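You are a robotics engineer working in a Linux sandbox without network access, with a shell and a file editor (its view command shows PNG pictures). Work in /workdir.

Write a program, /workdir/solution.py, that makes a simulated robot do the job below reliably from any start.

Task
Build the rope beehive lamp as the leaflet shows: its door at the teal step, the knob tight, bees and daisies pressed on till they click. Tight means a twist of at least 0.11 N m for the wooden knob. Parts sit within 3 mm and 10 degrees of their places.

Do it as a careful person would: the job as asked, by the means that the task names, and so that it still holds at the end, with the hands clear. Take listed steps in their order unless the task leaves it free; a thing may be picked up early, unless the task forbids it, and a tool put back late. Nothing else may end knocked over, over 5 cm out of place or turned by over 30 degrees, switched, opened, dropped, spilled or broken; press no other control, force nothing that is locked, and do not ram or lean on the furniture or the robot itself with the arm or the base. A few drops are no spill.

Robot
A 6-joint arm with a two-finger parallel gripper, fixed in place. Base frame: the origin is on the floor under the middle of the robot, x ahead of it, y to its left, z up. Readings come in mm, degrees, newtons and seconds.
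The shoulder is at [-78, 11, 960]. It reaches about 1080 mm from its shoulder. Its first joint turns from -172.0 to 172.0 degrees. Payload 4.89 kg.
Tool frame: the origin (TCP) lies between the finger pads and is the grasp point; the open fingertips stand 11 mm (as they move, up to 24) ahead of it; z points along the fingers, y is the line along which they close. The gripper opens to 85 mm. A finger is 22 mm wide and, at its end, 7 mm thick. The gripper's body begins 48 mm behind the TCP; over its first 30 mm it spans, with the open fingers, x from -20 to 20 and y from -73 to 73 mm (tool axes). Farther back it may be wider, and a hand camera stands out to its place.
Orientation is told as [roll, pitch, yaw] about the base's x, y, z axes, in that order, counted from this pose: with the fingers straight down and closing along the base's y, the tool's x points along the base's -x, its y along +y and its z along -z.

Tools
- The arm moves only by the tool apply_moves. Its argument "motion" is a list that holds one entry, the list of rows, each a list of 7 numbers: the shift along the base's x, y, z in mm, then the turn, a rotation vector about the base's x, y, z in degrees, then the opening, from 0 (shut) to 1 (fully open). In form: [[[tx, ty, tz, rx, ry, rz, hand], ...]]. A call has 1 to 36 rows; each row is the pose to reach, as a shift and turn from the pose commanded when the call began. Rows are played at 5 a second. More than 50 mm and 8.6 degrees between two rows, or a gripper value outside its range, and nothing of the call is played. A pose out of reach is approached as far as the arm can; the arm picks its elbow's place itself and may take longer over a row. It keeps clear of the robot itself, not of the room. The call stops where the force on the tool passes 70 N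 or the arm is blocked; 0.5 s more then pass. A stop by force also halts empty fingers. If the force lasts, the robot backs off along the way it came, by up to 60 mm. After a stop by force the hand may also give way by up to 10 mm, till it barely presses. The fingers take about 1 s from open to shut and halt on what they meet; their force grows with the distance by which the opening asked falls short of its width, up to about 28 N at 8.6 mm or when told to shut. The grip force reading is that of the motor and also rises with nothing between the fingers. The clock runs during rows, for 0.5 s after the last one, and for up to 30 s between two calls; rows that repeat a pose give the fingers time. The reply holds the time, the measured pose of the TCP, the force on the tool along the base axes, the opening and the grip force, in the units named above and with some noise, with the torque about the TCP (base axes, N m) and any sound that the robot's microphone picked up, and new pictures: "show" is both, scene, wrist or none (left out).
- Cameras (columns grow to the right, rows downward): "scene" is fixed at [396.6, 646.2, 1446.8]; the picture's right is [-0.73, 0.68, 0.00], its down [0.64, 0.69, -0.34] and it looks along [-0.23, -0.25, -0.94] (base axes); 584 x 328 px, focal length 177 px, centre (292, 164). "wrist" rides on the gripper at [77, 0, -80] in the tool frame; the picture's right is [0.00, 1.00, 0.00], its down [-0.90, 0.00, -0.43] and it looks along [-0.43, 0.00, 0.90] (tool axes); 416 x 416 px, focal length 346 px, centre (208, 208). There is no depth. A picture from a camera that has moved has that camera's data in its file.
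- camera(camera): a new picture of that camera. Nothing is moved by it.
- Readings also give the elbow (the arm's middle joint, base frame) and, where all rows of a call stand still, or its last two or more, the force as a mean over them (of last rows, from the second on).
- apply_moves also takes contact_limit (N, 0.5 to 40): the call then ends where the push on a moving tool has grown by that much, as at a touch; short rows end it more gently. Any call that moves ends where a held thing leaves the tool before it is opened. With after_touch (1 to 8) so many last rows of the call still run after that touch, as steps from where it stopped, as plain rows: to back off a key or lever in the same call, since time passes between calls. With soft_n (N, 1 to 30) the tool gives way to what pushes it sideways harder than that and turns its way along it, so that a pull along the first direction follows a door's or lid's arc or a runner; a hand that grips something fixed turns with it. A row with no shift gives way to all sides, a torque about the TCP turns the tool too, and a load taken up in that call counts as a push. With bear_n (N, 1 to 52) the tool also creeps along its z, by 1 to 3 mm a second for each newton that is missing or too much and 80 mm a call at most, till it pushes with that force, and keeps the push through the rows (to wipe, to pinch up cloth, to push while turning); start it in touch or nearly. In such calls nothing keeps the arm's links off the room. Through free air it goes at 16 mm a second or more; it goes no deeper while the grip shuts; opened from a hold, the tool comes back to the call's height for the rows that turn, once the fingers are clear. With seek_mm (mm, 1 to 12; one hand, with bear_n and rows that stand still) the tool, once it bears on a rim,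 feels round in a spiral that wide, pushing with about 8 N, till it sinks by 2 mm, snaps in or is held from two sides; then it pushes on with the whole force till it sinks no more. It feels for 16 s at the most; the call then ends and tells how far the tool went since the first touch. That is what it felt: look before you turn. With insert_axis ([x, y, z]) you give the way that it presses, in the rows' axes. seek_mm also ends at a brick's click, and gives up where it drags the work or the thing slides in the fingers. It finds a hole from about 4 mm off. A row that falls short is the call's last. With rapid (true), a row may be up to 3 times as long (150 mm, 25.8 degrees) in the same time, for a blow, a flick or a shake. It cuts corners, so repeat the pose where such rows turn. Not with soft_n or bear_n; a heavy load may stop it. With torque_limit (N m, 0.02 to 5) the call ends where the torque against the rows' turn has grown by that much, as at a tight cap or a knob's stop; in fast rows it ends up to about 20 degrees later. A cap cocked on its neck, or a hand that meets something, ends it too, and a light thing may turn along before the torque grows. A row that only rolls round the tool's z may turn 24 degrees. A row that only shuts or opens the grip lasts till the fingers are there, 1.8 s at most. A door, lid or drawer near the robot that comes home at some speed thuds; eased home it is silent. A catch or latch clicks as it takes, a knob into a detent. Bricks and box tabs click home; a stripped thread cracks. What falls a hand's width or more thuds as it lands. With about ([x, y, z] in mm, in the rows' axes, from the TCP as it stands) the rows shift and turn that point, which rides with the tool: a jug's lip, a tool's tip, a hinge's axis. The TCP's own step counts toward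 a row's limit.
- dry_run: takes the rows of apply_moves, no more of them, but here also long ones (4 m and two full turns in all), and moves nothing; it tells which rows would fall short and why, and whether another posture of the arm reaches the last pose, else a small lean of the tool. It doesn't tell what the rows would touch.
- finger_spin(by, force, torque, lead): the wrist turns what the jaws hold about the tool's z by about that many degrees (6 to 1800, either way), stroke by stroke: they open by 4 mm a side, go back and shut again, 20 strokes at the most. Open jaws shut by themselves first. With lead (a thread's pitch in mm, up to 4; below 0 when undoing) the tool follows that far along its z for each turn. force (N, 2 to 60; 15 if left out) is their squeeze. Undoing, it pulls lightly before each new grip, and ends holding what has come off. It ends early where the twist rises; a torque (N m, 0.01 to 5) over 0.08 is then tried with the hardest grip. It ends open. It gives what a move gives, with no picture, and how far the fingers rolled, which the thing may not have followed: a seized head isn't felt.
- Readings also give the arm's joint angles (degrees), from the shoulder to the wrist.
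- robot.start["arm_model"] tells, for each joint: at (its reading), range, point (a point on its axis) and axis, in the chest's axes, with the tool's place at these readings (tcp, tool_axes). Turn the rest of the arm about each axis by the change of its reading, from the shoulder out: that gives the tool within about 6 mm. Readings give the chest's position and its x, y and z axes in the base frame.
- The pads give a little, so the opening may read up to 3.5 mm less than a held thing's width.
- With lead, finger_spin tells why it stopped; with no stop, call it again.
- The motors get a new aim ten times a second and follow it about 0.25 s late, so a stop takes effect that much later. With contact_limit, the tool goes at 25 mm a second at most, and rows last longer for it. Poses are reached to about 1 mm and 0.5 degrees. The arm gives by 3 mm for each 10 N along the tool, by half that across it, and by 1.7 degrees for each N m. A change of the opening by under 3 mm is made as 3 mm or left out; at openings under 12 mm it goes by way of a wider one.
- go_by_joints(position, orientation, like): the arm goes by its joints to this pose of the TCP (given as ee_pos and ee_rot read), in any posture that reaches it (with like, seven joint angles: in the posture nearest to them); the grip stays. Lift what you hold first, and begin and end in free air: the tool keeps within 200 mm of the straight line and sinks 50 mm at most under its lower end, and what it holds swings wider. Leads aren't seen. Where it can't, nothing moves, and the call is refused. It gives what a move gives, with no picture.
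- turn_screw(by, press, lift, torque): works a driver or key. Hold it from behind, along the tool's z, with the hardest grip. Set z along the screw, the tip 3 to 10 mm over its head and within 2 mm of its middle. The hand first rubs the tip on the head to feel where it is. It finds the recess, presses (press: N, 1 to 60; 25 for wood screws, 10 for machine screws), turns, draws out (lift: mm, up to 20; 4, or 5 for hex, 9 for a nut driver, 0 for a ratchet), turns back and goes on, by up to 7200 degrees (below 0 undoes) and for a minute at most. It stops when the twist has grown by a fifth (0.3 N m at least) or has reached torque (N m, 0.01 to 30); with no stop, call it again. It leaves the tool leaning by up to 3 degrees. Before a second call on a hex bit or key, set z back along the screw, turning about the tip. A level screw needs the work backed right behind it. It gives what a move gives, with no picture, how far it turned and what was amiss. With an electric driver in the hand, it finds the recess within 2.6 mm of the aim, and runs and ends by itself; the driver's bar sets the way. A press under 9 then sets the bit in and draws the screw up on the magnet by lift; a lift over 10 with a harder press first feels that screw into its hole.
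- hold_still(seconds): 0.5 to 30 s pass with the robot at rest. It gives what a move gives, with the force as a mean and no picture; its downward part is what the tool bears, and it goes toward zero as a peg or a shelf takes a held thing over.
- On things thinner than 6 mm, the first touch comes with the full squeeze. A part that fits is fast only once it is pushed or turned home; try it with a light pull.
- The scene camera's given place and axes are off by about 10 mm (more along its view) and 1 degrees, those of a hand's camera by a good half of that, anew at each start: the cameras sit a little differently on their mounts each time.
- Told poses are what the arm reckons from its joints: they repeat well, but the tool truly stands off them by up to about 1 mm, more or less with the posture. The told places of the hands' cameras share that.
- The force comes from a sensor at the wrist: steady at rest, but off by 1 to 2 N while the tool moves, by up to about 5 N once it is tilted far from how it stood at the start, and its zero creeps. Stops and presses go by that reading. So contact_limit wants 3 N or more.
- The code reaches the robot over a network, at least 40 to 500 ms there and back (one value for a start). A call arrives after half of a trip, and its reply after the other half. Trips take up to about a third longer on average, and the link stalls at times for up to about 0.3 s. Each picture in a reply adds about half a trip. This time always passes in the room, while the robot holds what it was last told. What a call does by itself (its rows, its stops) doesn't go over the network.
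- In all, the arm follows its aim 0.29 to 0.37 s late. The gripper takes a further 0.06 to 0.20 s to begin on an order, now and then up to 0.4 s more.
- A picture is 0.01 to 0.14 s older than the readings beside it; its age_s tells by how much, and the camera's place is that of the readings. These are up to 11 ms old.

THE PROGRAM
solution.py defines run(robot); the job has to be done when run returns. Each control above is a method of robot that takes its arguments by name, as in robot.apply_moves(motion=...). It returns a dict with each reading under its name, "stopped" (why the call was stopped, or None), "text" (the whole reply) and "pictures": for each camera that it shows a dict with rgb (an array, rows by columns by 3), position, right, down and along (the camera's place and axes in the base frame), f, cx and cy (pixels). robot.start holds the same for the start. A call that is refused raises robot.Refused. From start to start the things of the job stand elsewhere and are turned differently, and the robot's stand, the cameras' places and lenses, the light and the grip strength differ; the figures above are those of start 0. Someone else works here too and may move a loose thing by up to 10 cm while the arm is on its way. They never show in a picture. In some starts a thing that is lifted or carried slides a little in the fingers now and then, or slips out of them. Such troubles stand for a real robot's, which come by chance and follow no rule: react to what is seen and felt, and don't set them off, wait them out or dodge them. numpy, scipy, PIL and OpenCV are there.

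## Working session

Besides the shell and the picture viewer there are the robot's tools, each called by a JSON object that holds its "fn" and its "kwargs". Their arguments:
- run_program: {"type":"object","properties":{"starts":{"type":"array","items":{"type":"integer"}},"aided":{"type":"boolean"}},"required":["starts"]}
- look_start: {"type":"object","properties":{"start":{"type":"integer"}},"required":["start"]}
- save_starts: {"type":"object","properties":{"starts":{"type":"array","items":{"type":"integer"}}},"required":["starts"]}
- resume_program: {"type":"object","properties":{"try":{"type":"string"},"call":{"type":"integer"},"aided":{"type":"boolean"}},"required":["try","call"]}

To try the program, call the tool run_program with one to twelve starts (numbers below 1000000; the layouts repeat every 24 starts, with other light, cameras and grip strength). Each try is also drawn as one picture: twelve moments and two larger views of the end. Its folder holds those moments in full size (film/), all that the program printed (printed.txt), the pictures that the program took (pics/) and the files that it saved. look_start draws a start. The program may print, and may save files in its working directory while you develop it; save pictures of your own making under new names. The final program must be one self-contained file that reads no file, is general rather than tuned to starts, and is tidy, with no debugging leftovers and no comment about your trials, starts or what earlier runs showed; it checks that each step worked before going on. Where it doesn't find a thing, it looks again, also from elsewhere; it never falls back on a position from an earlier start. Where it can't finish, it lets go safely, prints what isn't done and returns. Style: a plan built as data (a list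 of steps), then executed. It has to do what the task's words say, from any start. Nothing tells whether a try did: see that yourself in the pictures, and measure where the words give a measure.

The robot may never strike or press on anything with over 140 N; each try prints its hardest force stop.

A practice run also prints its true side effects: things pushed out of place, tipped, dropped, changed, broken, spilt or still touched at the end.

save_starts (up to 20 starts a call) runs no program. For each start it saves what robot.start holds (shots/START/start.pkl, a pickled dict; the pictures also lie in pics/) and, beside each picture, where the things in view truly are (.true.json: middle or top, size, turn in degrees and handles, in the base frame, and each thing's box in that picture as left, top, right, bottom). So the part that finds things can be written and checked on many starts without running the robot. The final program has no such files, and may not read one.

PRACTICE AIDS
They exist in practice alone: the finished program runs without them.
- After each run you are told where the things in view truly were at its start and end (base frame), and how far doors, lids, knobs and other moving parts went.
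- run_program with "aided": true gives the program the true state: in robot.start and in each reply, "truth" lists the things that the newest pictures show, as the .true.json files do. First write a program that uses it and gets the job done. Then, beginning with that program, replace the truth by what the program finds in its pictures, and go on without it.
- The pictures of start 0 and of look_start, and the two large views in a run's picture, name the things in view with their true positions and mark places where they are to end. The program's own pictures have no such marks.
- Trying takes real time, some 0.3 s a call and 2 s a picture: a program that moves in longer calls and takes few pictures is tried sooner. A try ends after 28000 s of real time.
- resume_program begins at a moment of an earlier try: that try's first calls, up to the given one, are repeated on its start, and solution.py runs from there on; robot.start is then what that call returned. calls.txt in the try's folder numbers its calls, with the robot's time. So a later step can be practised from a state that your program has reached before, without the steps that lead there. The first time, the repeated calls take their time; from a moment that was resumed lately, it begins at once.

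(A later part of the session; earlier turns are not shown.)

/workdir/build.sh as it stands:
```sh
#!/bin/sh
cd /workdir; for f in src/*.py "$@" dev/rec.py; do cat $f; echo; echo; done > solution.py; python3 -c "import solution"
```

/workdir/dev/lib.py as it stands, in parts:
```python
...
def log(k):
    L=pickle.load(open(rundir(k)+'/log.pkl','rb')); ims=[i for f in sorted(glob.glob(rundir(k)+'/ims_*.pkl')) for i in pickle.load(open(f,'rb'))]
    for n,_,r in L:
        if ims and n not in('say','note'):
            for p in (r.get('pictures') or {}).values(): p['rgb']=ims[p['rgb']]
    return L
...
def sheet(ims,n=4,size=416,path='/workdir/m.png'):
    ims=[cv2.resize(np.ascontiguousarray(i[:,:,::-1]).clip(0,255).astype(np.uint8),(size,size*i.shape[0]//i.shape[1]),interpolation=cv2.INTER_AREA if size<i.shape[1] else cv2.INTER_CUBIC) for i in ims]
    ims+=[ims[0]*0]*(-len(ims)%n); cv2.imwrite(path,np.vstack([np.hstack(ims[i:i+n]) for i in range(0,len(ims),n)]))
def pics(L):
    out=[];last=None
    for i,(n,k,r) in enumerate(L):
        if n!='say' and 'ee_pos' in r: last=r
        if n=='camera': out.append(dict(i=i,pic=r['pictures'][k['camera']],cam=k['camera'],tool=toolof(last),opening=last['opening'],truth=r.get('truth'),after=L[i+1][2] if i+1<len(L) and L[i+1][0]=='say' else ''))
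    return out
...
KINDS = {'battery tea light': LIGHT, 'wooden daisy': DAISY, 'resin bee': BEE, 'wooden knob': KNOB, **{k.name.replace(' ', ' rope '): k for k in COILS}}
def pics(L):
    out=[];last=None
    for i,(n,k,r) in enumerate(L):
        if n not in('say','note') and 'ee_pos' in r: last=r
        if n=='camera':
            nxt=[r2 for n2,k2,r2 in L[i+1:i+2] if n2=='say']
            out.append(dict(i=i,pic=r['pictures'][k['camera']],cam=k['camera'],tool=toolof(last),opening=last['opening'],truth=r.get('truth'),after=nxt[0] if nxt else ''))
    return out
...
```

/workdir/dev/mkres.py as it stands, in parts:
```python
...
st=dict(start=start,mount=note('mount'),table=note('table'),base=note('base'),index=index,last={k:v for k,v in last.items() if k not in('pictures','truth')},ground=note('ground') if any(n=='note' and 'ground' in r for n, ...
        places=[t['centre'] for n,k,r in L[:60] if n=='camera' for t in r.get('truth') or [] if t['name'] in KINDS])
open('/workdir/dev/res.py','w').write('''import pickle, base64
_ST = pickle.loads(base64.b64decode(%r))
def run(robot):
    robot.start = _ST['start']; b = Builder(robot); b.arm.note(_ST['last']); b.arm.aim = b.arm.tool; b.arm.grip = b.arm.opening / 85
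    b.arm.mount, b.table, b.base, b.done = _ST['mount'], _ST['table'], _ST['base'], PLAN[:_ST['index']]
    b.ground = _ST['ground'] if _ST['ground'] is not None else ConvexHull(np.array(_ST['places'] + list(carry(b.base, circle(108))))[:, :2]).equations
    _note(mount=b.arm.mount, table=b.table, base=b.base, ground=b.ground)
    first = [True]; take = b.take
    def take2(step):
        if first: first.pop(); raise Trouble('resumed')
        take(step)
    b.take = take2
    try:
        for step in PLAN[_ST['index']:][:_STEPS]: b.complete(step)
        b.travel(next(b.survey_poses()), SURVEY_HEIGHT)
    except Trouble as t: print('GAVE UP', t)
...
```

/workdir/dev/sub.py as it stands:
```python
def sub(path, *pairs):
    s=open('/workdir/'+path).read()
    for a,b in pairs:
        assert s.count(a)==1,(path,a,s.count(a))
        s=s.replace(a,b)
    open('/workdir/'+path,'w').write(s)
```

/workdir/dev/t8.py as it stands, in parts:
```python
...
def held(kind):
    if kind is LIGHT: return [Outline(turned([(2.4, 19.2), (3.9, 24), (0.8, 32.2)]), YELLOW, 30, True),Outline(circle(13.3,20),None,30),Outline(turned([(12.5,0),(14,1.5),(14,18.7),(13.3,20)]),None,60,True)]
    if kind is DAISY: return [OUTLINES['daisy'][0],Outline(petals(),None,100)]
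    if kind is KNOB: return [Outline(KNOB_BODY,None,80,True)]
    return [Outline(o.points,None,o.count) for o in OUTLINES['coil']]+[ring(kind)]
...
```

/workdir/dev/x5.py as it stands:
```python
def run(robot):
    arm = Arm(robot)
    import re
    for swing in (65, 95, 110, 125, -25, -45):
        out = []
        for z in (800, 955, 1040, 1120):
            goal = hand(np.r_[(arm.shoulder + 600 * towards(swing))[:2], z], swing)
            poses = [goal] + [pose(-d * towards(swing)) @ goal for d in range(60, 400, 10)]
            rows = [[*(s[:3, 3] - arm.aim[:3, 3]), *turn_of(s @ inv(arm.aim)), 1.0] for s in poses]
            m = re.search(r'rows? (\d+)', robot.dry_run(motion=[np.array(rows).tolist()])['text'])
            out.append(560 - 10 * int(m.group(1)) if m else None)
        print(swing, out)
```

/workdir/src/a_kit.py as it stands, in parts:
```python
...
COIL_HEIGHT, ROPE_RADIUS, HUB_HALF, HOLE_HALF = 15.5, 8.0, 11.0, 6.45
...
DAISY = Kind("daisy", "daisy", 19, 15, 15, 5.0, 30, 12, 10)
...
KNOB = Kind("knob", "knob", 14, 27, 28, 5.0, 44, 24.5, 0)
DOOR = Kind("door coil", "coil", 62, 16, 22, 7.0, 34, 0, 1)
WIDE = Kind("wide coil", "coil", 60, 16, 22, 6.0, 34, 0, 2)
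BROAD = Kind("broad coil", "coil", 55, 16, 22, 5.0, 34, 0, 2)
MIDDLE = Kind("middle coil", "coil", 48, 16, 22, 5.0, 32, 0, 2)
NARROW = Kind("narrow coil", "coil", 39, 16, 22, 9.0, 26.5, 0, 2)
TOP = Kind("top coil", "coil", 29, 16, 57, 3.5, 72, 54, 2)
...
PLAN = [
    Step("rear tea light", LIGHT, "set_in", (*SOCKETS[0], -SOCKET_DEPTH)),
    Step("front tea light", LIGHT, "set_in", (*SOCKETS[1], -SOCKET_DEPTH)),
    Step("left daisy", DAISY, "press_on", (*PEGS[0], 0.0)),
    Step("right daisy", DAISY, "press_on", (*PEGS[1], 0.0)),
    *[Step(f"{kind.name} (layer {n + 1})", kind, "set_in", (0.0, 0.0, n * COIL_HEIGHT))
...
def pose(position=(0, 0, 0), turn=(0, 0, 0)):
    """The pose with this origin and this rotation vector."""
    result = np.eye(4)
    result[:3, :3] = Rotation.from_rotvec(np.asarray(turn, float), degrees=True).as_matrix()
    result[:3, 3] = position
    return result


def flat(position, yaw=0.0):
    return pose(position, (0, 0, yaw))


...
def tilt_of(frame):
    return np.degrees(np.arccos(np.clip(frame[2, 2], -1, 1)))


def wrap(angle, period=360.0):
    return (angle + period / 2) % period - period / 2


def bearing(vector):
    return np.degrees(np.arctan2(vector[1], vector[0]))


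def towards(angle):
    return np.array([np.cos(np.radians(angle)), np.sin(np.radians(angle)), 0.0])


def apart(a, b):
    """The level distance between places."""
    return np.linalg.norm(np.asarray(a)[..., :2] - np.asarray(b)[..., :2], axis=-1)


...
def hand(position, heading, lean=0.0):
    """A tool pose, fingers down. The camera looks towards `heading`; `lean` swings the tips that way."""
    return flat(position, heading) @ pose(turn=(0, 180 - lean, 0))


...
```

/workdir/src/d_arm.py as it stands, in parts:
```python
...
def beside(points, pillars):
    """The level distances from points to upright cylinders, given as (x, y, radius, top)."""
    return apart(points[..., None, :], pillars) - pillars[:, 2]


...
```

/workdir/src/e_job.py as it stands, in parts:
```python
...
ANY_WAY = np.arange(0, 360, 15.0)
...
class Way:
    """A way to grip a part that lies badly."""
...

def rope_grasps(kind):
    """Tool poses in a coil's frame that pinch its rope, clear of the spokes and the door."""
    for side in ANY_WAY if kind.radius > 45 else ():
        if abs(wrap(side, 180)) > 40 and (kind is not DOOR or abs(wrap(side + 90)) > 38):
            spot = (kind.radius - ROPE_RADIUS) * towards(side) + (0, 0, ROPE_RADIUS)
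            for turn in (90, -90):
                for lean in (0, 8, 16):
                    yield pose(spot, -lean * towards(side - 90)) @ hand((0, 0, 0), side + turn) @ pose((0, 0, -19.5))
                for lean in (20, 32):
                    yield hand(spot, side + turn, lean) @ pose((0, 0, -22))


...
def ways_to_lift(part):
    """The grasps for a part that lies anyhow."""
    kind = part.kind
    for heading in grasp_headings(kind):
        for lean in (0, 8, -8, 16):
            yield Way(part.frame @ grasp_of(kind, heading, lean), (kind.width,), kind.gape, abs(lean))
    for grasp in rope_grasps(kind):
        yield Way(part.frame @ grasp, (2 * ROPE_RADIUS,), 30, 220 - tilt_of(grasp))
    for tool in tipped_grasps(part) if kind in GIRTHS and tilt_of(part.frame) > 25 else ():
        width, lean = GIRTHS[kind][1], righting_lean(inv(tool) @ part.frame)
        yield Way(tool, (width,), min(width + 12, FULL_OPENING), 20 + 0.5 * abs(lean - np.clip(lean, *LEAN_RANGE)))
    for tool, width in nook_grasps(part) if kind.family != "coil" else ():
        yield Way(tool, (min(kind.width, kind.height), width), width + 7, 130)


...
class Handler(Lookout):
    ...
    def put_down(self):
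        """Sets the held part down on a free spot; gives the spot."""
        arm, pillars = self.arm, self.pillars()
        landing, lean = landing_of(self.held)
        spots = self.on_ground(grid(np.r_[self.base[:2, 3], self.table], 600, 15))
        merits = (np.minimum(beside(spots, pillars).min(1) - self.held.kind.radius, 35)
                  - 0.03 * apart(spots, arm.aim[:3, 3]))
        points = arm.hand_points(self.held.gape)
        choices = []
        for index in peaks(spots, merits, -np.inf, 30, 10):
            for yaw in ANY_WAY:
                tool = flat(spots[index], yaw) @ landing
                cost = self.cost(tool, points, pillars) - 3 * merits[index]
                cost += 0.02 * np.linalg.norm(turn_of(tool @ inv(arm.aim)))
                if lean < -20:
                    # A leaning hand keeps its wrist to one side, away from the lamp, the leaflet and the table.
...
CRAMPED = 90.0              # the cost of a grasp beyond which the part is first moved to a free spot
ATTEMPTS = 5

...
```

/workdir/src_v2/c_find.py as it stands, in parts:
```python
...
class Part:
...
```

{"fn": "run_program", "kwargs": {"starts": [707,202,7,9,15,20], "aided": true}}

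```text
start 707: the program ran to its end; ended at 902 s after 369 calls; force stops 0; side effects: none; picture: runs/039_start707/film.png
truly, at the start (base frame, mm): wood slice base middle [327.0, 610.0, 815.0], turned -45.0 degrees; battery tea light middle [82.0, 519.0, 756.0], turned -118.0 degrees; battery tea light middle [48.0, 601.0, 756.0], turned -152.0 degrees; door rope coil middle [-14.0, 739.0, 748.0], turned -147.0 degrees; door rope coil middle [468.0, 262.0, 748.0], turned 131.0 degrees; wide rope coil middle [112.0, 854.0, 748.0], turned -25.0 degrees; broad rope coil middle [651.0, 368.0, 748.0], turned -162.0 degrees; middle rope coil middle [232.0, 776.0, 748.0], turned -15.0 degrees; narrow rope coil middle [491.0, 496.0, 748.0], turned -142.0 degrees; top rope coil middle [119.0, 634.0, 748.0], turned -62.0 degrees; wooden knob middle [354.0, 324.0, 753.0], turned 29.0 degrees; resin bee middle [173.0, 514.0, 747.0], turned -147.0 degrees; resin bee middle [297.0, 362.0, 747.0], turned -41.0 degrees; resin bee middle [246.0, 393.0, 747.0], turned -105.0 degrees; wooden daisy middle [140.0, 462.0, 747.0], turned -87.0 degrees; wooden daisy middle [345.0, 400.0, 747.0], turned 151.0 degrees
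truly, at the end (base frame, mm): wood slice base middle [326.0, 611.0, 815.0], turned -46.0 degrees; battery tea light middle [305.0, 591.0, 783.0], turned 178.0 degrees; door rope coil middle [328.0, 612.0, 780.0], turned -46.0 degrees; door rope coil middle [328.0, 612.0, 795.0], turned -46.0 degrees; wide rope coil middle [326.0, 610.0, 811.0], turned 134.0 degrees; broad rope coil middle [327.0, 611.0, 826.0], turned -46.0 degrees; middle rope coil middle [327.0, 611.0, 842.0], turned 134.0 degrees; narrow rope coil middle [326.0, 611.0, 857.0], turned -47.0 degrees; top rope coil middle [326.0, 611.0, 873.0], turned -46.0 degrees; wooden knob middle [326.0, 611.0, 895.0], turned 58.0 degrees; resin bee middle [413.0, 602.0, 849.0], turned -46.0 degrees; resin bee middle [258.0, 665.0, 809.0], turned -46.0 degrees; resin bee middle [377.0, 540.0, 824.0], turned -46.0 degrees; wooden daisy middle [240.0, 602.0, 780.0], turned -117.0 degrees; wooden daisy middle [314.0, 525.0, 780.0], turned 169.0 degrees
rear tea light: the part slipped out of the fingers
The lamp is built.

start 202: the program ran to its end; ended at 1140 s after 490 calls; force stops 0; side effects: none; picture: runs/039_start202/film.png
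truly, at the start (base frame, mm): wood slice base middle [713.0, 350.0, 815.0], turned -90.0 degrees; battery tea light middle [658.0, 500.0, 756.0], turned -6.0 degrees; battery tea light middle [662.0, 134.0, 756.0], turned -55.0 degrees; door rope coil middle [551.0, 681.0, 748.0], turned -85.0 degrees; door rope coil middle [584.0, 2.0, 748.0], turned -83.0 degrees; wide rope coil middle [733.0, 675.0, 748.0], turned -70.0 degrees; broad rope coil middle [749.0, 35.0, 748.0], turned 171.0 degrees; middle rope coil middle [763.0, 535.0, 748.0], turned -60.0 degrees; narrow rope coil middle [770.0, 176.0, 748.0], turned -84.0 degrees; top rope coil middle [547.0, 451.0, 748.0], turned 74.0 degrees; wooden knob middle [694.0, 187.0, 753.0], turned -104.0 degrees; resin bee middle [531.0, 352.0, 747.0], turned -97.0 degrees; resin bee middle [510.0, 256.0, 747.0], turned 150.0 degrees; resin bee middle [495.0, 144.0, 747.0], turned 134.0 degrees; wooden daisy middle [475.0, 322.0, 747.0], turned -83.0 degrees; wooden daisy middle [627.0, 194.0, 747.0], turned -88.0 degrees
truly, at the end (base frame, mm): wood slice base middle [713.0, 351.0, 815.0], turned -90.0 degrees; battery tea light middle [683.0, 351.0, 783.0], turned -21.0 degrees; door rope coil middle [715.0, 351.0, 795.0], turned -91.0 degrees; door rope coil middle [715.0, 351.0, 780.0], turned -91.0 degrees; wide rope coil middle [713.0, 350.0, 811.0], turned -90.0 degrees; broad rope coil middle [713.0, 350.0, 826.0], turned -91.0 degrees; middle rope coil middle [713.0, 351.0, 842.0], turned 89.0 degrees; narrow rope coil middle [713.0, 350.0, 857.0], turned -91.0 degrees; top rope coil middle [713.0, 350.0, 873.0], turned 89.0 degrees; wooden knob middle [713.0, 351.0, 895.0], turned -119.0 degrees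; resin bee middle [701.0, 437.0, 809.0], turned -91.0 degrees; resin bee middle [700.0, 264.0, 824.0], turned -90.0 degrees; resin bee middle [768.0, 284.0, 849.0], turned -90.0 degrees; wooden daisy middle [645.0, 404.0, 780.0], turned -127.0 degrees; wooden daisy middle [644.0, 297.0, 780.0], turned -54.0 degrees
middle coil (layer 5): the part slipped out of the fingers
narrow coil (layer 6): the part slipped out of the fingers
The lamp is built.

start 7: the program ran to its end; ended at 928 s after 379 calls; force stops 0; side effects: none; picture: runs/039_start7/film.png
truly, at the start (base frame, mm): wood slice base middle [713.0, 250.0, 815.0], turned -90.0 degrees; battery tea light middle [479.0, 389.0, 756.0], turned -9.0 degrees; battery tea light middle [495.0, 111.0, 756.0], turned -127.0 degrees; door rope coil middle [510.0, 559.0, 748.0], turned 46.0 degrees; door rope coil middle [518.0, -121.0, 748.0], turned 133.0 degrees; wide rope coil middle [805.0, 619.0, 748.0], turned -70.0 degrees; broad rope coil middle [834.0, -56.0, 748.0], turned 96.0 degrees; middle rope coil middle [732.0, 449.0, 748.0], turned -66.0 degrees; narrow rope coil middle [698.0, 47.0, 748.0], turned 84.0 degrees; top rope coil middle [546.0, 406.0, 748.0], turned -97.0 degrees; wooden knob middle [554.0, 91.0, 753.0], turned -137.0 degrees; resin bee middle [566.0, 212.0, 747.0], turned -79.0 degrees; resin bee middle [507.0, 182.0, 747.0], turned 0.0 degrees; resin bee middle [547.0, 41.0, 747.0], turned 180.0 degrees; wooden daisy middle [547.0, 283.0, 747.0], turned -64.0 degrees; wooden daisy middle [733.0, -67.0, 747.0], turned -160.0 degrees
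truly, at the end (base frame, mm): wood slice base middle [713.0, 250.0, 815.0], turned -90.0 degrees; battery tea light middle [683.0, 250.0, 783.0], turned -39.0 degrees; door rope coil middle [715.0, 250.0, 795.0], turned -90.0 degrees; door rope coil middle [715.0, 250.0, 780.0], turned -90.0 degrees; wide rope coil middle [713.0, 249.0, 811.0], turned 90.0 degrees; broad rope coil middle [713.0, 250.0, 826.0], turned 90.0 degrees; middle rope coil middle [713.0, 249.0, 842.0], turned 90.0 degrees; narrow rope coil middle [713.0, 250.0, 857.0], turned 90.0 degrees; top rope coil middle [713.0, 249.0, 873.0], turned -90.0 degrees; wooden knob middle [713.0, 250.0, 895.0], turned -160.0 degrees; resin bee middle [769.0, 183.0, 849.0], turned -89.0 degrees; resin bee middle [701.0, 336.0, 809.0], turned -90.0 degrees; resin bee middle [701.0, 163.0, 824.0], turned -91.0 degrees; wooden daisy middle [644.0, 303.0, 780.0], turned -126.0 degrees; wooden daisy middle [644.0, 196.0, 780.0], turned -126.0 degrees
The lamp is built.

start 9: the program ran to its end; ended at 868 s after 384 calls; force stops 0; side effects: none; picture: runs/039_start9/film.png
truly, at the start (base frame, mm): wood slice base middle [398.0, 610.0, 815.0], turned -45.0 degrees; battery tea light middle [449.0, 357.0, 756.0], turned -150.0 degrees; battery tea light middle [178.0, 492.0, 756.0], turned 75.0 degrees; door rope coil middle [104.0, 751.0, 748.0], turned -51.0 degrees; door rope coil middle [570.0, 209.0, 748.0], turned 69.0 degrees; wide rope coil middle [221.0, 900.0, 748.0], turned -138.0 degrees; broad rope coil middle [690.0, 445.0, 748.0], turned -129.0 degrees; middle rope coil middle [303.0, 776.0, 748.0], turned -15.0 degrees; narrow rope coil middle [568.0, 515.0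, 748.0], turned -127.0 degrees; top rope coil middle [156.0, 593.0, 748.0], turned 19.0 degrees; wooden knob middle [485.0, 455.0, 753.0], turned 86.0 degrees; resin bee middle [280.0, 489.0, 747.0], turned 21.0 degrees; resin bee middle [398.0, 375.0, 747.0], turned 45.0 degrees; resin bee middle [318.0, 411.0, 747.0], turned -48.0 degrees; wooden daisy middle [231.0, 553.0, 747.0], turned 33.0 degrees; wooden daisy middle [555.0, 405.0, 747.0], turned 95.0 degrees
truly, at the end (base frame, mm): wood slice base middle [398.0, 610.0, 815.0], turned -45.0 degrees; battery tea light middle [376.0, 589.0, 783.0], turned 60.0 degrees; door rope coil middle [400.0, 611.0, 780.0], turned -45.0 degrees; door rope coil middle [399.0, 611.0, 795.0], turned -46.0 degrees; wide rope coil middle [398.0, 610.0, 811.0], turned -45.0 degrees; broad rope coil middle [398.0, 609.0, 826.0], turned -45.0 degrees; middle rope coil middle [398.0, 610.0, 842.0], turned 135.0 degrees; narrow rope coil middle [398.0, 609.0, 857.0], turned -44.0 degrees; top rope coil middle [397.0, 610.0, 873.0], turned -45.0 degrees; wooden knob middle [398.0, 610.0, 895.0], turned 65.0 degrees; resin bee middle [328.0, 662.0, 809.0], turned -44.0 degrees; resin bee middle [484.0, 602.0, 849.0], turned -44.0 degrees; resin bee middle [450.0, 540.0, 824.0], turned -45.0 degrees; wooden daisy middle [311.0, 599.0, 780.0], turned -8.0 degrees; wooden daisy middle [387.0, 524.0, 780.0], turned 98.0 degrees
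wide coil (layer 3): the part slipped out of the fingers
The lamp is built.

start 15: the program ran to its end; ended at 959 s after 408 calls; force stops 0; side effects: none; picture: runs/039_start15/film.png
truly, at the start (base frame, mm): wood slice base middle [713.0, 300.0, 815.0], turned -90.0 degrees; battery tea light middle [571.0, 41.0, 756.0], turned -179.0 degrees; battery tea light middle [500.0, 104.0, 756.0], turned 8.0 degrees; door rope coil middle [563.0, 604.0, 748.0], turned 86.0 degrees; door rope coil middle [633.0, -73.0, 748.0], turned -67.0 degrees; wide rope coil middle [770.0, 635.0, 748.0], turned 85.0 degrees; broad rope coil middle [812.0, -36.0, 748.0], turned -8.0 degrees; middle rope coil middle [755.0, 485.0, 748.0], turned 80.0 degrees; narrow rope coil middle [772.0, 93.0, 748.0], turned -74.0 degrees; top rope coil middle [534.0, 409.0, 748.0], turned 78.0 degrees; wooden knob middle [668.0, 77.0, 753.0], turned 95.0 degrees; resin bee middle [546.0, 260.0, 747.0], turned -114.0 degrees; resin bee middle [545.0, 164.0, 747.0], turned -160.0 degrees; resin bee middle [514.0, 30.0, 747.0], turned -120.0 degrees; wooden daisy middle [480.0, 266.0, 747.0], turned 30.0 degrees; wooden daisy middle [485.0, 173.0, 747.0], turned 115.0 degrees
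truly, at the end (base frame, mm): wood slice base middle [713.0, 301.0, 815.0], turned -90.0 degrees; battery tea light middle [683.0, 301.0, 783.0], turned 23.0 degrees; door rope coil middle [714.0, 301.0, 795.0], turned -90.0 degrees; door rope coil middle [715.0, 301.0, 780.0], turned -90.0 degrees; wide rope coil middle [714.0, 301.0, 811.0], turned 89.0 degrees; broad rope coil middle [714.0, 300.0, 826.0], turned 90.0 degrees; middle rope coil middle [714.0, 301.0, 842.0], turned -90.0 degrees; narrow rope coil middle [713.0, 301.0, 857.0], turned -91.0 degrees; top rope coil middle [713.0, 301.0, 873.0], turned 90.0 degrees; wooden knob middle [713.0, 301.0, 895.0], turned 80.0 degrees; resin bee middle [701.0, 387.0, 809.0], turned -90.0 degrees; resin bee middle [701.0, 215.0, 824.0], turned -90.0 degrees; resin bee middle [769.0, 234.0, 849.0], turned -90.0 degrees; wooden daisy middle [645.0, 355.0, 780.0], turned -19.0 degrees; wooden daisy middle [644.0, 247.0, 780.0], turned 162.0 degrees
front tea light: the tea light is not where it was
The lamp is built.

start 20: the program ran to its end; ended at 726 s after 342 calls; force stops 0; side effects: none; picture: runs/039_start20/film.png
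truly, at the start (base frame, mm): wood slice base middle [327.0, 681.0, 815.0], turned -45.0 degrees; battery tea light middle [208.0, 596.0, 756.0], turned 88.0 degrees; battery tea light middle [103.0, 588.0, 756.0], turned 81.0 degrees; door rope coil middle [24.0, 824.0, 748.0], turned 135.0 degrees; door rope coil middle [445.0, 295.0, 748.0], turned 68.0 degrees; wide rope coil middle [119.0, 961.0, 748.0], turned -115.0 degrees; broad rope coil middle [610.0, 429.0, 748.0], turned 150.0 degrees; middle rope coil middle [232.0, 847.0, 748.0], turned -15.0 degrees; narrow rope coil middle [426.0, 531.0, 748.0], turned -31.0 degrees; top rope coil middle [106.0, 690.0, 748.0], turned 37.0 degrees; wooden knob middle [529.0, 603.0, 753.0], turned -57.0 degrees; resin bee middle [274.0, 528.0, 747.0], turned 25.0 degrees; resin bee middle [325.0, 438.0, 747.0], turned 90.0 degrees; resin bee middle [344.0, 362.0, 747.0], turned -111.0 degrees; wooden daisy middle [156.0, 551.0, 747.0], turned -60.0 degrees; wooden daisy middle [227.0, 463.0, 747.0], turned 53.0 degrees
truly, at the end (base frame, mm): wood slice base middle [328.0, 681.0, 815.0], turned -45.0 degrees; battery tea light middle [348.0, 702.0, 783.0], turned -126.0 degrees; door rope coil middle [329.0, 682.0, 780.0], turned -44.0 degrees; door rope coil middle [329.0, 683.0, 795.0], turned -46.0 degrees; wide rope coil middle [328.0, 681.0, 811.0], turned -45.0 degrees; broad rope coil middle [328.0, 681.0, 826.0], turned 135.0 degrees; middle rope coil middle [263.0, 841.0, 748.0], turned -168.0 degrees; narrow rope coil middle [426.0, 531.0, 748.0], turned -31.0 degrees; top rope coil middle [106.0, 690.0, 748.0], turned 37.0 degrees; wooden knob middle [529.0, 603.0, 753.0], turned -57.0 degrees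; resin bee middle [274.0, 528.0, 747.0], turned 25.0 degrees; resin bee middle [325.0, 438.0, 747.0], turned 90.0 degrees; resin bee middle [344.0, 362.0, 747.0], turned -111.0 degrees; wooden daisy middle [241.0, 671.0, 780.0], turned -81.0 degrees; wooden daisy middle [317.0, 595.0, 780.0], turned 136.0 degrees; leaflet middle [486.0, 839.0, 873.0], turned -45.0 degrees
rear tea light: the tea light is not where it was
middle coil (layer 5): the part slipped out of the fingers
middle coil (layer 5): the fingers met something beside the middle coil
middle coil (layer 5): the fingers met something beside the middle coil
middle coil (layer 5): the fingers met something beside the middle coil
middle coil (layer 5): the fingers met something beside the middle coil
Stopped: the middle coil (layer 5) could not be fitted. Not done: middle coil (layer 5), narrow coil (layer 6), top coil (layer 7), knob, bee on the short stem, bee on the middle stem, bee on the tall stem
```

```bash
cd /workdir; python3 - <<'E'
import sys; sys.path.insert(0,'/workdir/dev')
from lib import *
L=log('039_start20'); on=False; idx=[]; lastl=None
for i,(n,k,r) in enumerate(L):
    if n=='say' and r.startswith('take middle'): on=True
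    if not on: continue
    if n=='say':
        if r.split()[0] not in('scan','hunt','confirm','base','refind'): print(i,r[:170])
        if r.startswith('  touch'): q=L[i-1][2]; print('      ',q['ee_pos'],q['ee_rot'],q['contact_force'],q['wrist_torque'],q['joint angles'])
        if r.startswith('  refit'): idx.append(i-1)
    elif n=='camera':
        for t in r.get('truth') or []:
            if 'leaflet' in t['name'] and t['centre']!=lastl: lastl=t['centre']; print('     leaflet',i,t['centre'],t['yaw'])
P=[p for p in pics(L) if p['i'] in idx]
sheet([p['pic']['rgb'] for p in P][-4:],4,300)
E
```

```text
420 take middle coil (layer 5) [232.07 847.15 740.64] -15 cost 19.5 lean 0 180.0
425   refit [0.1  0.11 0.  ] 0.10 0.94
428   grip 22.1 30.6
430   gripped [-0.01  0.14 29.16] [ 0.14  0.12 29.16] -0.05 0.84
431   carry [232.19 847.22 769.49] [327.69 681.35 930.8 ] 12 [49, 49, 49, 49, 53, 73, 73, 73, 73, 73, 90, 110, 110, 110, 120, 136, 136, 136, 136, 150, 170, 190, 190, 190, 190
433 TROUBLE middle coil (layer 5) the part slipped out of the fingers
452 examine middle coil [260.84 829.71 740.64] -> [259.97 834.71 741.68] tilt 2 yaw 14 sunk 2.7 merit 0.80
462 relocate middle coil cost 46 (16.0,) 40.0 room 10.2 [238.94 800.18 768.14] [ 0. -0. -1.]
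467   touch [-0.2   0.37 -5.36] [-0.2 -0.9  0.9]
       [239.3, 800.4, 773.5] [0.0, 0.1, -31.5] [-0.2, -0.9, 0.9] [0.13, -0.03, 0.01] [67.9, 57.4, 0.0, 59.0, 116.3, 89.9, 99.4]
468 TROUBLE middle coil (layer 5) the fingers met something beside the middle coil
487 examine middle coil [257.9  827.36 740.64] -> [259.85 836.98 740.71] tilt 1 yaw 14 sunk 0.8 merit 0.80
497 relocate middle coil cost 51 (16.0,) 40.0 room 6.0 [239.22 802.9  768.14] [-0.  0. -1.]
502   touch [-0.3  -0.64 -5.36] [ 0.2 -0.5  0.7]
       [239.3, 803.6, 773.5] [0.1, 0.1, 148.1] [0.2, -0.5, 0.7] [0.11, 0.04, 0.01] [68.1, 57.9, 0.0, 57.8, 115.6, 90.1, -80.0]
503 TROUBLE middle coil (layer 5) the fingers met something beside the middle coil
522 examine middle coil [258.03 830.24 740.64] -> [261.03 839.53 740.23] tilt 0 yaw 13 sunk 1.3 merit 0.79
532 relocate middle coil cost 60 (16.0,) 40.0 room 10.2 [227.49 861.13 768.14] [ 0.  0. -1.]
537   touch [ 0.49 -0.21 -5.06] [ 0.1 -0.7  0.4]
       [227.4, 860.6, 773.2] [-0.2, 0.2, 57.1] [0.1, -0.7, 0.4] [0.09, 0.03, 0.03] [70.2, 67.0, 0.0, 39.3, 106.1, 90.1, 13.2]
538 TROUBLE middle coil (layer 5) the fingers met something beside the middle coil
557 examine middle coil [258.8  831.71 740.64] -> [262.85 837.7  740.4 ] tilt 0 yaw 14 sunk 1.8 merit 0.79
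567 relocate middle coil cost 76 (16.0,) 60.00000000000003 room 9.0 [235.1  807.38 769.31] [ 0.29 -0.18 -0.94]
572   touch [-0.65  0.84 -2.94] [-0.17 -1.57  4.47]
       [235.2, 808.3, 772.3] [-0.1, -19.9, -31.5] [0.5, -0.4, -0.2] [0.08, 0.05, 0.01] [74.0, 63.8, 0.0, 46.9, 105.0, 109.1, 106.5]
573 TROUBLE middle coil (layer 5) the fingers met something beside the middle coil
```

View /workdir/m.png

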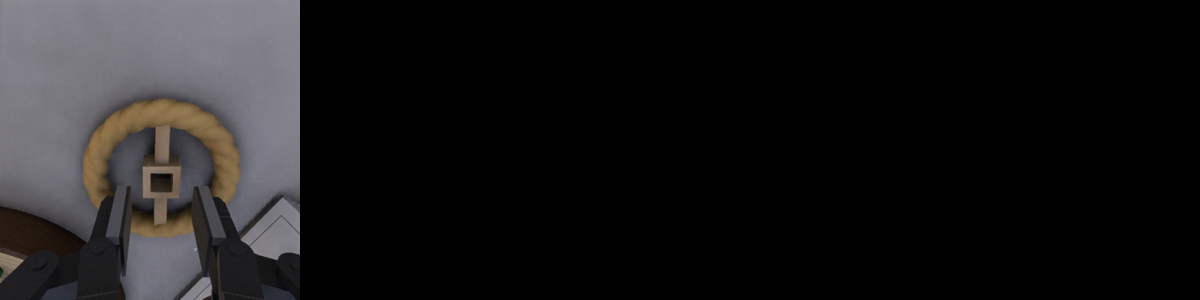

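```bash
cd /workdir; python3 - <<'E'
import sys; sys.path.insert(0,'/workdir/dev')
from sub import sub
sub('src/e_job.py',
('''    """Tool poses in a coil's frame that pinch its rope, clear of the spokes and the door."""
    for side in ANY_WAY if kind.radius > 45 else ():
        if abs(wrap(side, 180)) > 40 and (kind is not DOOR or abs(wrap(side + 90)) > 38):
            spot = (kind.radius - ROPE_RADIUS) * towards(side) + (0, 0, ROPE_RADIUS)
            for turn in (90, -90):
                for lean in (0, 8, 16):
                    yield pose(spot, -lean * towards(side - 90)) @ hand((0, 0, 0), side + turn) @ pose((0, 0, -19.5))
                for lean in (20, 32):
                    yield hand(spot, side + turn, lean) @ pose((0, 0, -22))
''','''    """Tool poses in a coil's frame that pinch its rope, each with the inner finger's room to the spokes."""
    for side in ANY_WAY if kind.radius > 45 else ():
        room = abs(towards(side)) @ (-11, kind.radius - ROPE_RADIUS - 22, 0) - 4
        if room > 5 and (kind is not DOOR or abs(wrap(side + 90)) > 38):
            spot = (kind.radius - ROPE_RADIUS) * towards(side) + (0, 0, ROPE_RADIUS)
            for heading in (side + 90, side - 90):
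                for lean in (0, 8, 16):
                    yield pose(spot, -lean * towards(side - 90)) @ hand((0, 0, 0), heading) @ pose((0, 0, -19.5)), room
                for lean in (20, 32):
                    yield hand(spot, heading, lean) @ pose((0, 0, -22)), room
'''),
("""    for grasp in rope_grasps(kind):
        yield Way(part.frame @ grasp, (2 * ROPE_RADIUS,), 30, 220 - tilt_of(grasp))
""","""    for grasp, room in rope_grasps(kind):
        yield Way(part.frame @ grasp, (2 * ROPE_RADIUS,), 30, 220 - tilt_of(grasp) + 3 * max(0, 11 - room))
"""),
("ATTEMPTS = 5","ATTEMPTS = 8"))
E
python3 - <<'E'
import sys; sys.path.insert(0,'/workdir/dev')
from lib import *
for k in (DOOR,WIDE,BROAD,MIDDLE): print(k.name, sorted({(round(bearing(g[:3,3])/15)*15, round(float(r))) for g,r in rope_grasps(k) if tilt_of(g)>179}))
E
python3 dev/mkres.py 039_start20 'TROUBLE middle coil (layer 5) the part slipped' 0 1; ./build.sh dev/res.py
```

```text
door coil [(-135, 11), (-45, 11), (45, 11), (60, 18), (75, 24), (90, 28), (105, 24), (120, 18), (135, 11)]
wide coil [(-135, 9), (-120, 16), (-105, 22), (-90, 26), (-75, 22), (-60, 16), (-45, 9), (45, 9), (60, 16), (75, 22), (90, 26), (105, 22), (120, 16), (135, 9)]
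broad coil [(-135, 6), (-120, 12), (-105, 17), (-90, 21), (-75, 17), (-60, 12), (-45, 6), (45, 6), (60, 12), (75, 17), (90, 21), (105, 17), (120, 12), (135, 6)]
middle coil [(-120, 6), (-105, 11), (-90, 14), (-75, 11), (-60, 6), (60, 6), (75, 11), (90, 14), (105, 11), (120, 6)]
call 252 t 493.9 TROUBLE middle coil (layer 5) the part slipped out of the fingers
```

{"fn": "resume_program", "kwargs": {"try": "039_start20", "call": 252, "aided": true}}

```text
start 20: the program ran to its end; ended at 1508 s after 429 calls; force stops 0; side effects: none; picture: runs/040_start20/film.png
truly, at the start (base frame, mm): wood slice base middle [327.0, 681.0, 815.0], turned -45.0 degrees; battery tea light middle [208.0, 596.0, 756.0], turned 88.0 degrees; battery tea light middle [103.0, 588.0, 756.0], turned 81.0 degrees; door rope coil middle [24.0, 824.0, 748.0], turned 135.0 degrees; door rope coil middle [445.0, 295.0, 748.0], turned 68.0 degrees; wide rope coil middle [119.0, 961.0, 748.0], turned -115.0 degrees; broad rope coil middle [610.0, 429.0, 748.0], turned 150.0 degrees; middle rope coil middle [232.0, 847.0, 748.0], turned -15.0 degrees; narrow rope coil middle [426.0, 531.0, 748.0], turned -31.0 degrees; top rope coil middle [106.0, 690.0, 748.0], turned 37.0 degrees; wooden knob middle [529.0, 603.0, 753.0], turned -57.0 degrees; resin bee middle [274.0, 528.0, 747.0], turned 25.0 degrees; resin bee middle [325.0, 438.0, 747.0], turned 90.0 degrees; resin bee middle [344.0, 362.0, 747.0], turned -111.0 degrees; wooden daisy middle [156.0, 551.0, 747.0], turned -60.0 degrees; wooden daisy middle [227.0, 463.0, 747.0], turned 53.0 degrees
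truly, at the end (base frame, mm): wood slice base middle [328.0, 681.0, 815.0], turned -45.0 degrees; battery tea light middle [348.0, 702.0, 783.0], turned -126.0 degrees; door rope coil middle [329.0, 682.0, 780.0], turned -44.0 degrees; door rope coil middle [329.0, 683.0, 795.0], turned -46.0 degrees; wide rope coil middle [328.0, 681.0, 811.0], turned -45.0 degrees; broad rope coil middle [328.0, 681.0, 826.0], turned 135.0 degrees; middle rope coil middle [133.0, 727.0, 756.0], turned -151.0 degrees; top rope coil middle [106.0, 687.0, 748.0], turned 36.0 degrees; wooden knob middle [529.0, 603.0, 753.0], turned -57.0 degrees; wooden daisy middle [241.0, 671.0, 780.0], turned -81.0 degrees; leaflet middle [486.0, 839.0, 873.0], turned -45.0 degrees
middle coil (layer 5): resumed
middle coil (layer 5): the fingers met something beside the middle coil
middle coil (layer 5): the fingers met something beside the middle coil
middle coil (layer 5): the fingers met something beside the middle coil
middle coil (layer 5): the fingers met something beside the middle coil
middle coil (layer 5): the part slipped out of the fingers
middle coil (layer 5): the middle coil does not stand up
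middle coil (layer 5): the middle coil does not stand up
GAVE UP the middle coil (layer 5) could not be fitted
```

```bash
cd /workdir; python3 - <<'E'
import sys; sys.path.insert(0,'/workdir/dev')
from lib import *
L=log('040_start20'); last=None; ex=[]
for i,(n,k,r) in enumerate(L):
    if n=='say':
        if r.split()[0] not in('scan','hunt','confirm','base','refind','carry'): print(i,r[:140])
        if r.startswith('  touch'): q=L[i-1][2]; print('      ',q['ee_pos'],q['ee_rot'],q['wrist_torque'])
        if r.startswith('examine'): ex.append(i)
    elif n=='camera':
        for t in r.get('truth') or []:
            if 'middle' in t['name'] and (t['centre'],t['tilt'])!=last: last=(t['centre'],t['tilt']); print('     TRUE',i,t['centre'],t['yaw'],t['tilt'])
P=pics(L)
sheet([[p for p in P if p['i']<e][-3]['pic']['rgb'] for e in (ex[0],ex[4],ex[5],ex[-1])],4,300)
E
```

```text
2 TROUBLE middle coil (layer 5) resumed
     TRUE 6 [260.0, 834.0, 748.0] -166.0 0
21 examine middle coil [259.98 835.3  740.64] -> [259.78 834.29 740.77] tilt 1 yaw 14 sunk 1.4 merit 0.80
31 relocate middle coil cost 93 (16.0,) 74.73462819564037 room 6.4 [241.41 798.36 769.31] [ 0.33 -0.09 -0.94]
36   touch [-0.21  0.07 -3.42] [-1.46 -0.47  5.07]
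       [240.5, 798.7, 772.6] [0.0, -20.0, -15.9] [0.04, 0.06, -0.01]
37 TROUBLE middle coil (layer 5) the fingers met something beside the middle coil
     TRUE 41 [260.0, 836.0, 748.0] -166.0 0
56 examine middle coil [257.35 827.47 740.64] -> [260.62 836.54 740.69] tilt 1 yaw -165 sunk 2.0 merit 0.79
66 relocate middle coil cost 116 (16.0,) 54.73462819564034 room 0.6 [249.34 797.56 768.14] [ 0. -0. -1.]
71   touch [ 0.    0.56 -5.06] [ 0.3 -1.2  1.1]
       [249.5, 798.1, 773.2] [0.0, 0.2, -16.6] [0.18, 0.05, 0.02]
72 TROUBLE middle coil (layer 5) the fingers met something beside the middle coil
     TRUE 76 [261.0, 838.0, 748.0] -167.0 0
91 examine middle coil [257.93 828.24 740.64] -> [261.03 838.44 740.68] tilt 1 yaw 15 sunk 1.5 merit 0.80
101 relocate middle coil cost 93 (16.0,) 54.73462819564034 room 2.6 [249.11 799.8  768.14] [-0.  0. -1.]
106   touch [-0.03 -0.41 -5.26] [-0.1 -1.1  0.5]
       [249.2, 800.2, 773.4] [0.0, -0.2, 163.1] [0.15, -0.01, 0.01]
107 TROUBLE middle coil (layer 5) the fingers met something beside the middle coil
     TRUE 111 [262.0, 840.0, 748.0] -167.0 0
126 examine middle coil [259.33 837.5  740.64] -> [261.5  840.46 740.21] tilt 0 yaw 14 sunk 1.1 merit 0.79
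136 relocate middle coil cost 122 (16.0,) 54.7346281956403 room 10.2 [234.39 869.12 768.14] [ 0.  0. -1.]
141   touch [-0.12  0.27 -5.06] [ 0.4 -0.6  0.9]
       [234.3, 869.4, 773.2] [-0.1, 0.2, 42.7] [0.1, 0.06, 0.02]
142 TROUBLE middle coil (layer 5) the fingers met something beside the middle coil
     TRUE 146 [263.0, 839.0, 748.0] -167.0 0
161 examine middle coil [260.21 838.99 740.64] -> [262.81 838.91 740.85] tilt 1 yaw 14 sunk 2.1 merit 0.79
171 relocate middle coil cost 127 (22,) 0 room 11.7 [263.05 838.93 769.49] [ 0.  0. -1.]
177   grip 22.1 17.9
179 put [132.4  726.44 740.64] cost -87 lean 0 room 44
184   down [-0.3  -0.04 14.91] [ 0.3 -0.5 -0.4] [73.7, 45.3, 0.0, 81.0, 126.2, 89.9, 58.8]
     TRUE 191 [132.0, 726.0, 757.0] -166.0 12
199 examine middle coil [131.55 720.84 740.64] -> [130.99 725.34 748.38] tilt 11 yaw 13 sunk 0.5 merit 0.66
201 relocate middle coil cost 8 (22,) 0 room 14.7 [133.78 729.98 776.73] [-0.1  -0.16 -0.98]
207   grip 22.1 17.7
209 put [132.4  726.44 740.64] cost -102 lean 0 room 44
214   down [ 0.4   0.16 13.31] [ 0.2 -0.5 -0.3] [73.7, 45.5, 0.0, 80.9, 126.3, 90.1, 43.5]
229 examine middle coil [130.11 719.77 740.64] -> [131.63 725.02 748.82] tilt 11 yaw -150 sunk 0.7 merit 0.67
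231 relocate middle coil cost 9 (22,) 0 room 15.9 [134.99 729.67 777.1 ] [-0.12 -0.16 -0.98]
237   grip 22.1 16.8
239 put [132.4  726.44 740.64] cost -102 lean 0 room 44
244   down [-0.4   0.46 14.71] [ 0.2 -0.5  0. ] [73.8, 45.4, 0.0, 81.1, 126.5, 90.1, 43.6]
     TRUE 251 [132.0, 727.0, 757.0] -150.0 12
259 examine middle coil [131.12 720.32 740.64] -> [131.83 725.54 748.48] tilt 11 yaw 28 sunk 0.2 merit 0.66
261 relocate middle coil cost 8 (22,) 0 room 15.3 [134.71 730.24 776.8 ] [-0.1  -0.16 -0.98]
267   grip 22.1 16.8
269 put [132.4  726.44 740.64] cost -102 lean 0 room 44
274   down [-0.3   0.46 13.91] [ 0.1 -0.6 -0.2] [73.8, 45.4, 0.0, 81.0, 126.4, 90.0, 43.8]
     TRUE 281 [133.0, 727.0, 757.0] -151.0 12
289 examine middle coil [130.68 720.05 740.64] -> [132.24 725.04 748.62] tilt 11 yaw 28 sunk -0.2 merit 0.67
291 relocate middle coil cost 8 (22,) 0 room 15.4 [135.13 729.84 776.92] [-0.1  -0.17 -0.98]
297   grip 22.1 17.2
299 put [132.4  726.44 740.64] cost -102 lean 0 room 44
302 TROUBLE middle coil (layer 5) the part slipped out of the fingers
     TRUE 306 [131.0, 724.0, 757.0] -153.0 12
321 examine middle coil [130.33 721.46 740.64] -> [129.26 721.77 748.82] tilt 12 yaw -155 sunk 0.2 merit 0.66
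323 relocate middle coil cost 8 (22,) 0 room 15.1 [131.95 726.86 777.1 ] [-0.09 -0.18 -0.98]
329   grip 22.1 17.5
331 put [132.65 726.53 740.64] cost -102 lean 0 room 44
336   down [-0.15  0.37 13.71] [ 0.5 -0.8 -0.5] [73.8, 45.5, 0.0, 80.8, 126.2, 90.2, 44.0]
351 examine middle coil [131.75 721.17 740.64] -> [128.52 721.49 750.49] tilt 14 yaw -151 sunk 0.3 merit 0.66
353 relocate middle coil cost 10 (22,) 0 room 17.1 [132.97 726.66 778.53] [-0.15 -0.18 -0.97]
359   grip 22.1 17.1
361 put [132.65 726.53 740.64] cost -102 lean 0 room 44
366   down [ 0.25 -0.03 16.41] [ 0.7 -0.8 -0.1] [73.7, 45.2, 0.0, 81.0, 126.1, 90.0, 43.8]
     TRUE 373 [131.0, 723.0, 757.0] -150.0 12
381 examine middle coil [131.6  720.1  740.64] -> [129.91 721.23 749.49] tilt 12 yaw -151 sunk 0.2 merit 0.66
383 relocate middle coil cost 9 (22,) 0 room 16.1 [133.53 726.25 777.68] [-0.13 -0.17 -0.98]
389   grip 22.1 18.0
391 put [132.65 726.53 740.64] cost -102 lean 0 room 44
396   down [ 0.45  0.67 14.51] [ 0.8 -0.4  0.6] [73.8, 45.4, 0.0, 81.0, 126.6, 90.3, 44.0]
     TRUE 403 [134.0, 726.0, 757.0] -151.0 12
411 examine middle coil [131.02 720.81 740.64] -> [132.43 723.98 748.58] tilt 11 yaw -151 sunk -0.5 merit 0.66
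413 relocate middle coil cost 8 (22,) 0 room 15.5 [135.47 728.68 776.89] [-0.11 -0.16 -0.98]
419   grip 22.1 17.4
421 put [132.65 726.53 740.64] cost -102 lean 0 room 44
426   down [-0.05  0.47 13.91] [ 0.9 -0.7 -0.2] [73.7, 45.5, 0.0, 80.9, 126.3, 90.1, 43.8]
     TRUE 433 [134.0, 728.0, 756.0] -151.0 12
441 examine middle coil [131.09 719.92 740.64] -> [132.27 726.16 748.53] tilt 11 yaw -151 sunk 0.2 merit 0.66
443 relocate middle coil cost 8 (22,) 0 room 15.5 [135.38 730.77 776.84] [-0.11 -0.16 -0.98]
449   grip 22.1 17.6
451 put [132.65 726.53 740.64] cost -102 lean 0 room 44
456   down [ 0.45  0.27 14.31] [ 0.8 -0.4 -0.7] [73.7, 45.4, 0.0, 81.0, 126.3, 89.9, 43.7]
460 TROUBLE middle coil (layer 5) the middle coil does not stand up
     TRUE 464 [134.0, 727.0, 756.0] -151.0 12
479 examine middle coil [130.62 720.38 740.64] -> [132.58 724.92 749.07] tilt 11 yaw -152 sunk -1.2 merit 0.67
481 relocate middle coil cost 8 (22,) 0 room 16.0 [135.47 729.53 777.4 ] [-0.1  -0.16 -0.98]
487   grip 22.1 17.1
489 put [132.33 726.48 740.64] cost -102 lean 0 room 44
494   down [ 0.17  0.32 14.71] [ 1.3 -0.5 -0.4] [73.7, 45.3, 0.0, 81.2, 126.7, 90.0, 43.8]
     TRUE 501 [133.0, 727.0, 757.0] -151.0 12
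509 examine middle coil [131.88 720.72 740.64] -> [132.09 726.04 747.56] tilt 10 yaw -149 sunk 0.0 merit 0.66
511 relocate middle coil cost 8 (22,) 0 room 14.6 [133.9  730.61 775.99] [-0.06 -0.16 -0.99]
517   grip 22.1 17.3
519 put [132.33 726.48 740.64] cost -102 lean 0 room 44
524   down [ 0.47  0.12 11.71] [ 0.7 -0.4 -0.5] [73.6, 45.6, 0.0, 81.1, 126.6, 89.8, 43.7]
     TRUE 531 [132.0, 724.0, 757.0] -151.0 12
539 examine middle coil [130.85 720.82 740.64] -> [130.93 721.39 749.29] tilt 12 yaw 29 sunk -0.9 merit 0.67
541 relocate middle coil cost 9 (22,) 0 room 16.0 [133.97 726.33 777.55] [-0.11 -0.17 -0.98]
547   grip 22.1 18.0
549 put [132.33 726.48 740.64] cost -102 lean 0 room 44
554   down [-0.03  0.02 15.11] [ 0.8 -0.5 -0.7] [73.8, 45.3, 0.0, 81.0, 126.2, 90.0, 43.7]
     TRUE 561 [133.0, 727.0, 756.0] -151.0 12
569 examine middle coil [131.22 720.99 740.64] -> [131.89 724.59 748.78] tilt 11 yaw 28 sunk -0.6 merit 0.67
571 relocate middle coil cost 8 (22,) 0 room 15.4 [134.6  729.57 777.07] [-0.09 -0.17 -0.98]
577   grip 22.1 17.3
579 put [132.33 726.48 740.64] cost -102 lean 0 room 44
584   down [ 0.27  0.42 13.41] [ 0.7 -0.6 -0.5] [73.8, 45.5, 0.0, 80.9, 126.3, 90.2, 44.0]
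     TRUE 591 [131.0, 724.0, 757.0] -150.0 12
599 examine middle coil [131.28 720.25 740.64] -> [129.87 722.49 748.74] tilt 11 yaw 31 sunk 0.3 merit 0.65
601 relocate middle coil cost 8 (22,) 0 room 15.8 [133.14 727.13 777.03] [-0.11 -0.16 -0.98]
607   grip 22.1 17.4
609 put [132.33 726.48 740.64] cost -102 lean 0 room 44
614   down [ 0.27  0.12 14.01] [ 0.8 -0.7 -0.1] [73.6, 45.4, 0.0, 81.0, 126.3, 89.7, 43.4]
618 TROUBLE middle coil (layer 5) the middle coil does not stand up
```

View /workdir/m.png

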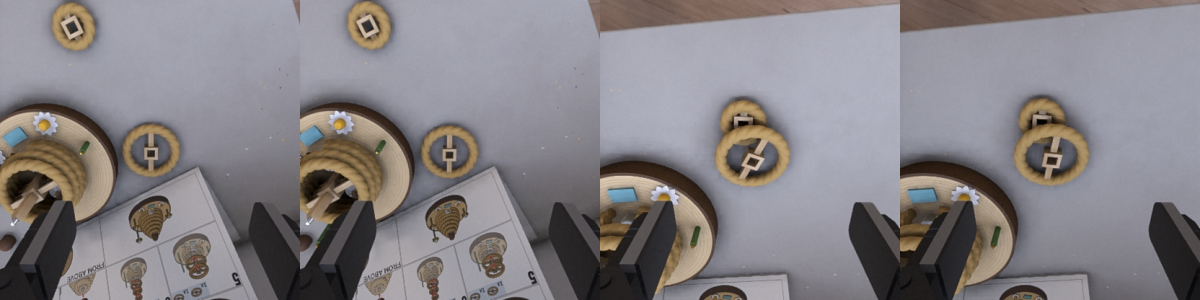

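```bash
cd /workdir; python3 - <<'E'
import sys; sys.path.insert(0,'/workdir/dev')
from sub import sub
sub('src/e_job.py',
('''def rope_grasps(kind):
    """Tool poses in a coil's frame that pinch its rope, each with the inner finger's room to the spokes."""
    for side in ANY_WAY if kind.radius > 45 else ():
        room = abs(towards(side)) @ (-11, kind.radius - ROPE_RADIUS - 22, 0) - 4
        if room > 5 and (kind is not DOOR or abs(wrap(side + 90)) > 38):
''','''def rope_grasps(kind, gape):
    """Tool poses in a coil's frame that pinch its rope, each with the inner finger's room to the hub and spokes."""
    finger = kind.radius - ROPE_RADIUS - gape / 2 - 12
    for side in ANY_WAY:
        along, across, _ = abs(towards(side))
        room = min(finger - HUB_HALF * (along + across), (finger + 4) * across - 11 * along - 4)
        if room > 3 and (kind is not DOOR or abs(wrap(side + 90)) > 38):
'''),
("""    for grasp, room in rope_grasps(kind):
        yield Way(part.frame @ grasp, (2 * ROPE_RADIUS,), 30, 220 - tilt_of(grasp) + 3 * max(0, 11 - room))
""","""    gape = 30 if kind.radius > 50 else 26
    for grasp, room in rope_grasps(kind, gape):
        yield Way(part.frame @ grasp, (2 * ROPE_RADIUS,), gape, 220 - tilt_of(grasp) + 3 * max(0, 9 - room))
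"""),
('''        """Sets the held part down on a free spot; gives the spot."""
''','''        """Sets the held part down on a free spot some way from here; gives the spot."""
'''),
("""        merits = (np.minimum(beside(spots, pillars).min(1) - self.held.kind.radius, 35)
                  - 0.03 * apart(spots, arm.aim[:3, 3]))
""","""        distances = apart(spots, arm.aim[:3, 3])
        merits = (np.minimum(beside(spots, pillars).min(1) - self.held.kind.radius, 35)
                  - 0.03 * distances - 25 * (distances < 2 * self.held.kind.radius))
"""))
sub('dev/mkres.py',
("open('/workdir/dev/res.py','w')","""import re
T=[]
for n,k,r in L[:at]:
    if n=='camera':
        for t in r.get('truth') or []:
            if t['name'] in KINDS and t['centre'][2]<760 and not t['tilt']:
                T=[u for u in T if apart(np.array(u['centre']),np.array(t['centre']))>12 and (u['name']!=t['name'] or [s.kind for s in PLAN].count(KINDS[t['name']])>1)]+[t]
    if n=='say' and r.startswith('take'):
        xy=np.array([float(v) for v in r.split('[')[1].split(']')[0].split()]); T=[u for u in T if apart(np.array(u['centre']),xy)>12]
st['loose']=[(KINDS[t['name']].name,t['centre'],t['yaw']) for t in T if KINDS[t['name']] in [s.kind for s in PLAN[index+1:]]]
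print([l[0] for l in st['loose']])
open('/workdir/dev/res.py','w')"""),
("    first = [True]","    b.loose = [Part([s.kind for s in PLAN if s.kind.name == n][0], flat((*c[:2], b.table), y), 1.8) for n, c, y in _ST['loose']]\n    first = [True]"))
E
python3 - <<'E'
import sys; sys.path.insert(0,'/workdir/dev')
from lib import *
for k in (DOOR,WIDE,BROAD,MIDDLE,NARROW,TOP,KNOB,DAISY): print(k.name, sorted({(round(bearing(g[:3,3])/15)*15, round(float(r))) for g,r in rope_grasps(k,30 if k.radius>50 else 26) if tilt_of(g)>179 and g[1,3]>0}))
E
python3 dev/mkres.py 039_start20 'TROUBLE middle coil (layer 5) the part slipped' 0 1; ./build.sh dev/res.py
```

```text
door coil [(45, 10), (60, 12), (75, 14), (90, 16), (105, 14), (120, 12), (135, 10)]
wide coil [(45, 9), (60, 10), (75, 12), (90, 14), (105, 12), (120, 10), (135, 9)]
broad coil [(45, 4), (60, 5), (75, 7), (90, 9), (105, 7), (120, 5), (135, 4)]
middle coil [(90, 4)]
narrow coil []
top coil []
knob []
daisy []
['narrow coil', 'top coil', 'knob', 'bee', 'bee', 'bee']
call 252 t 493.9 TROUBLE middle coil (layer 5) the part slipped out of the fingers
```

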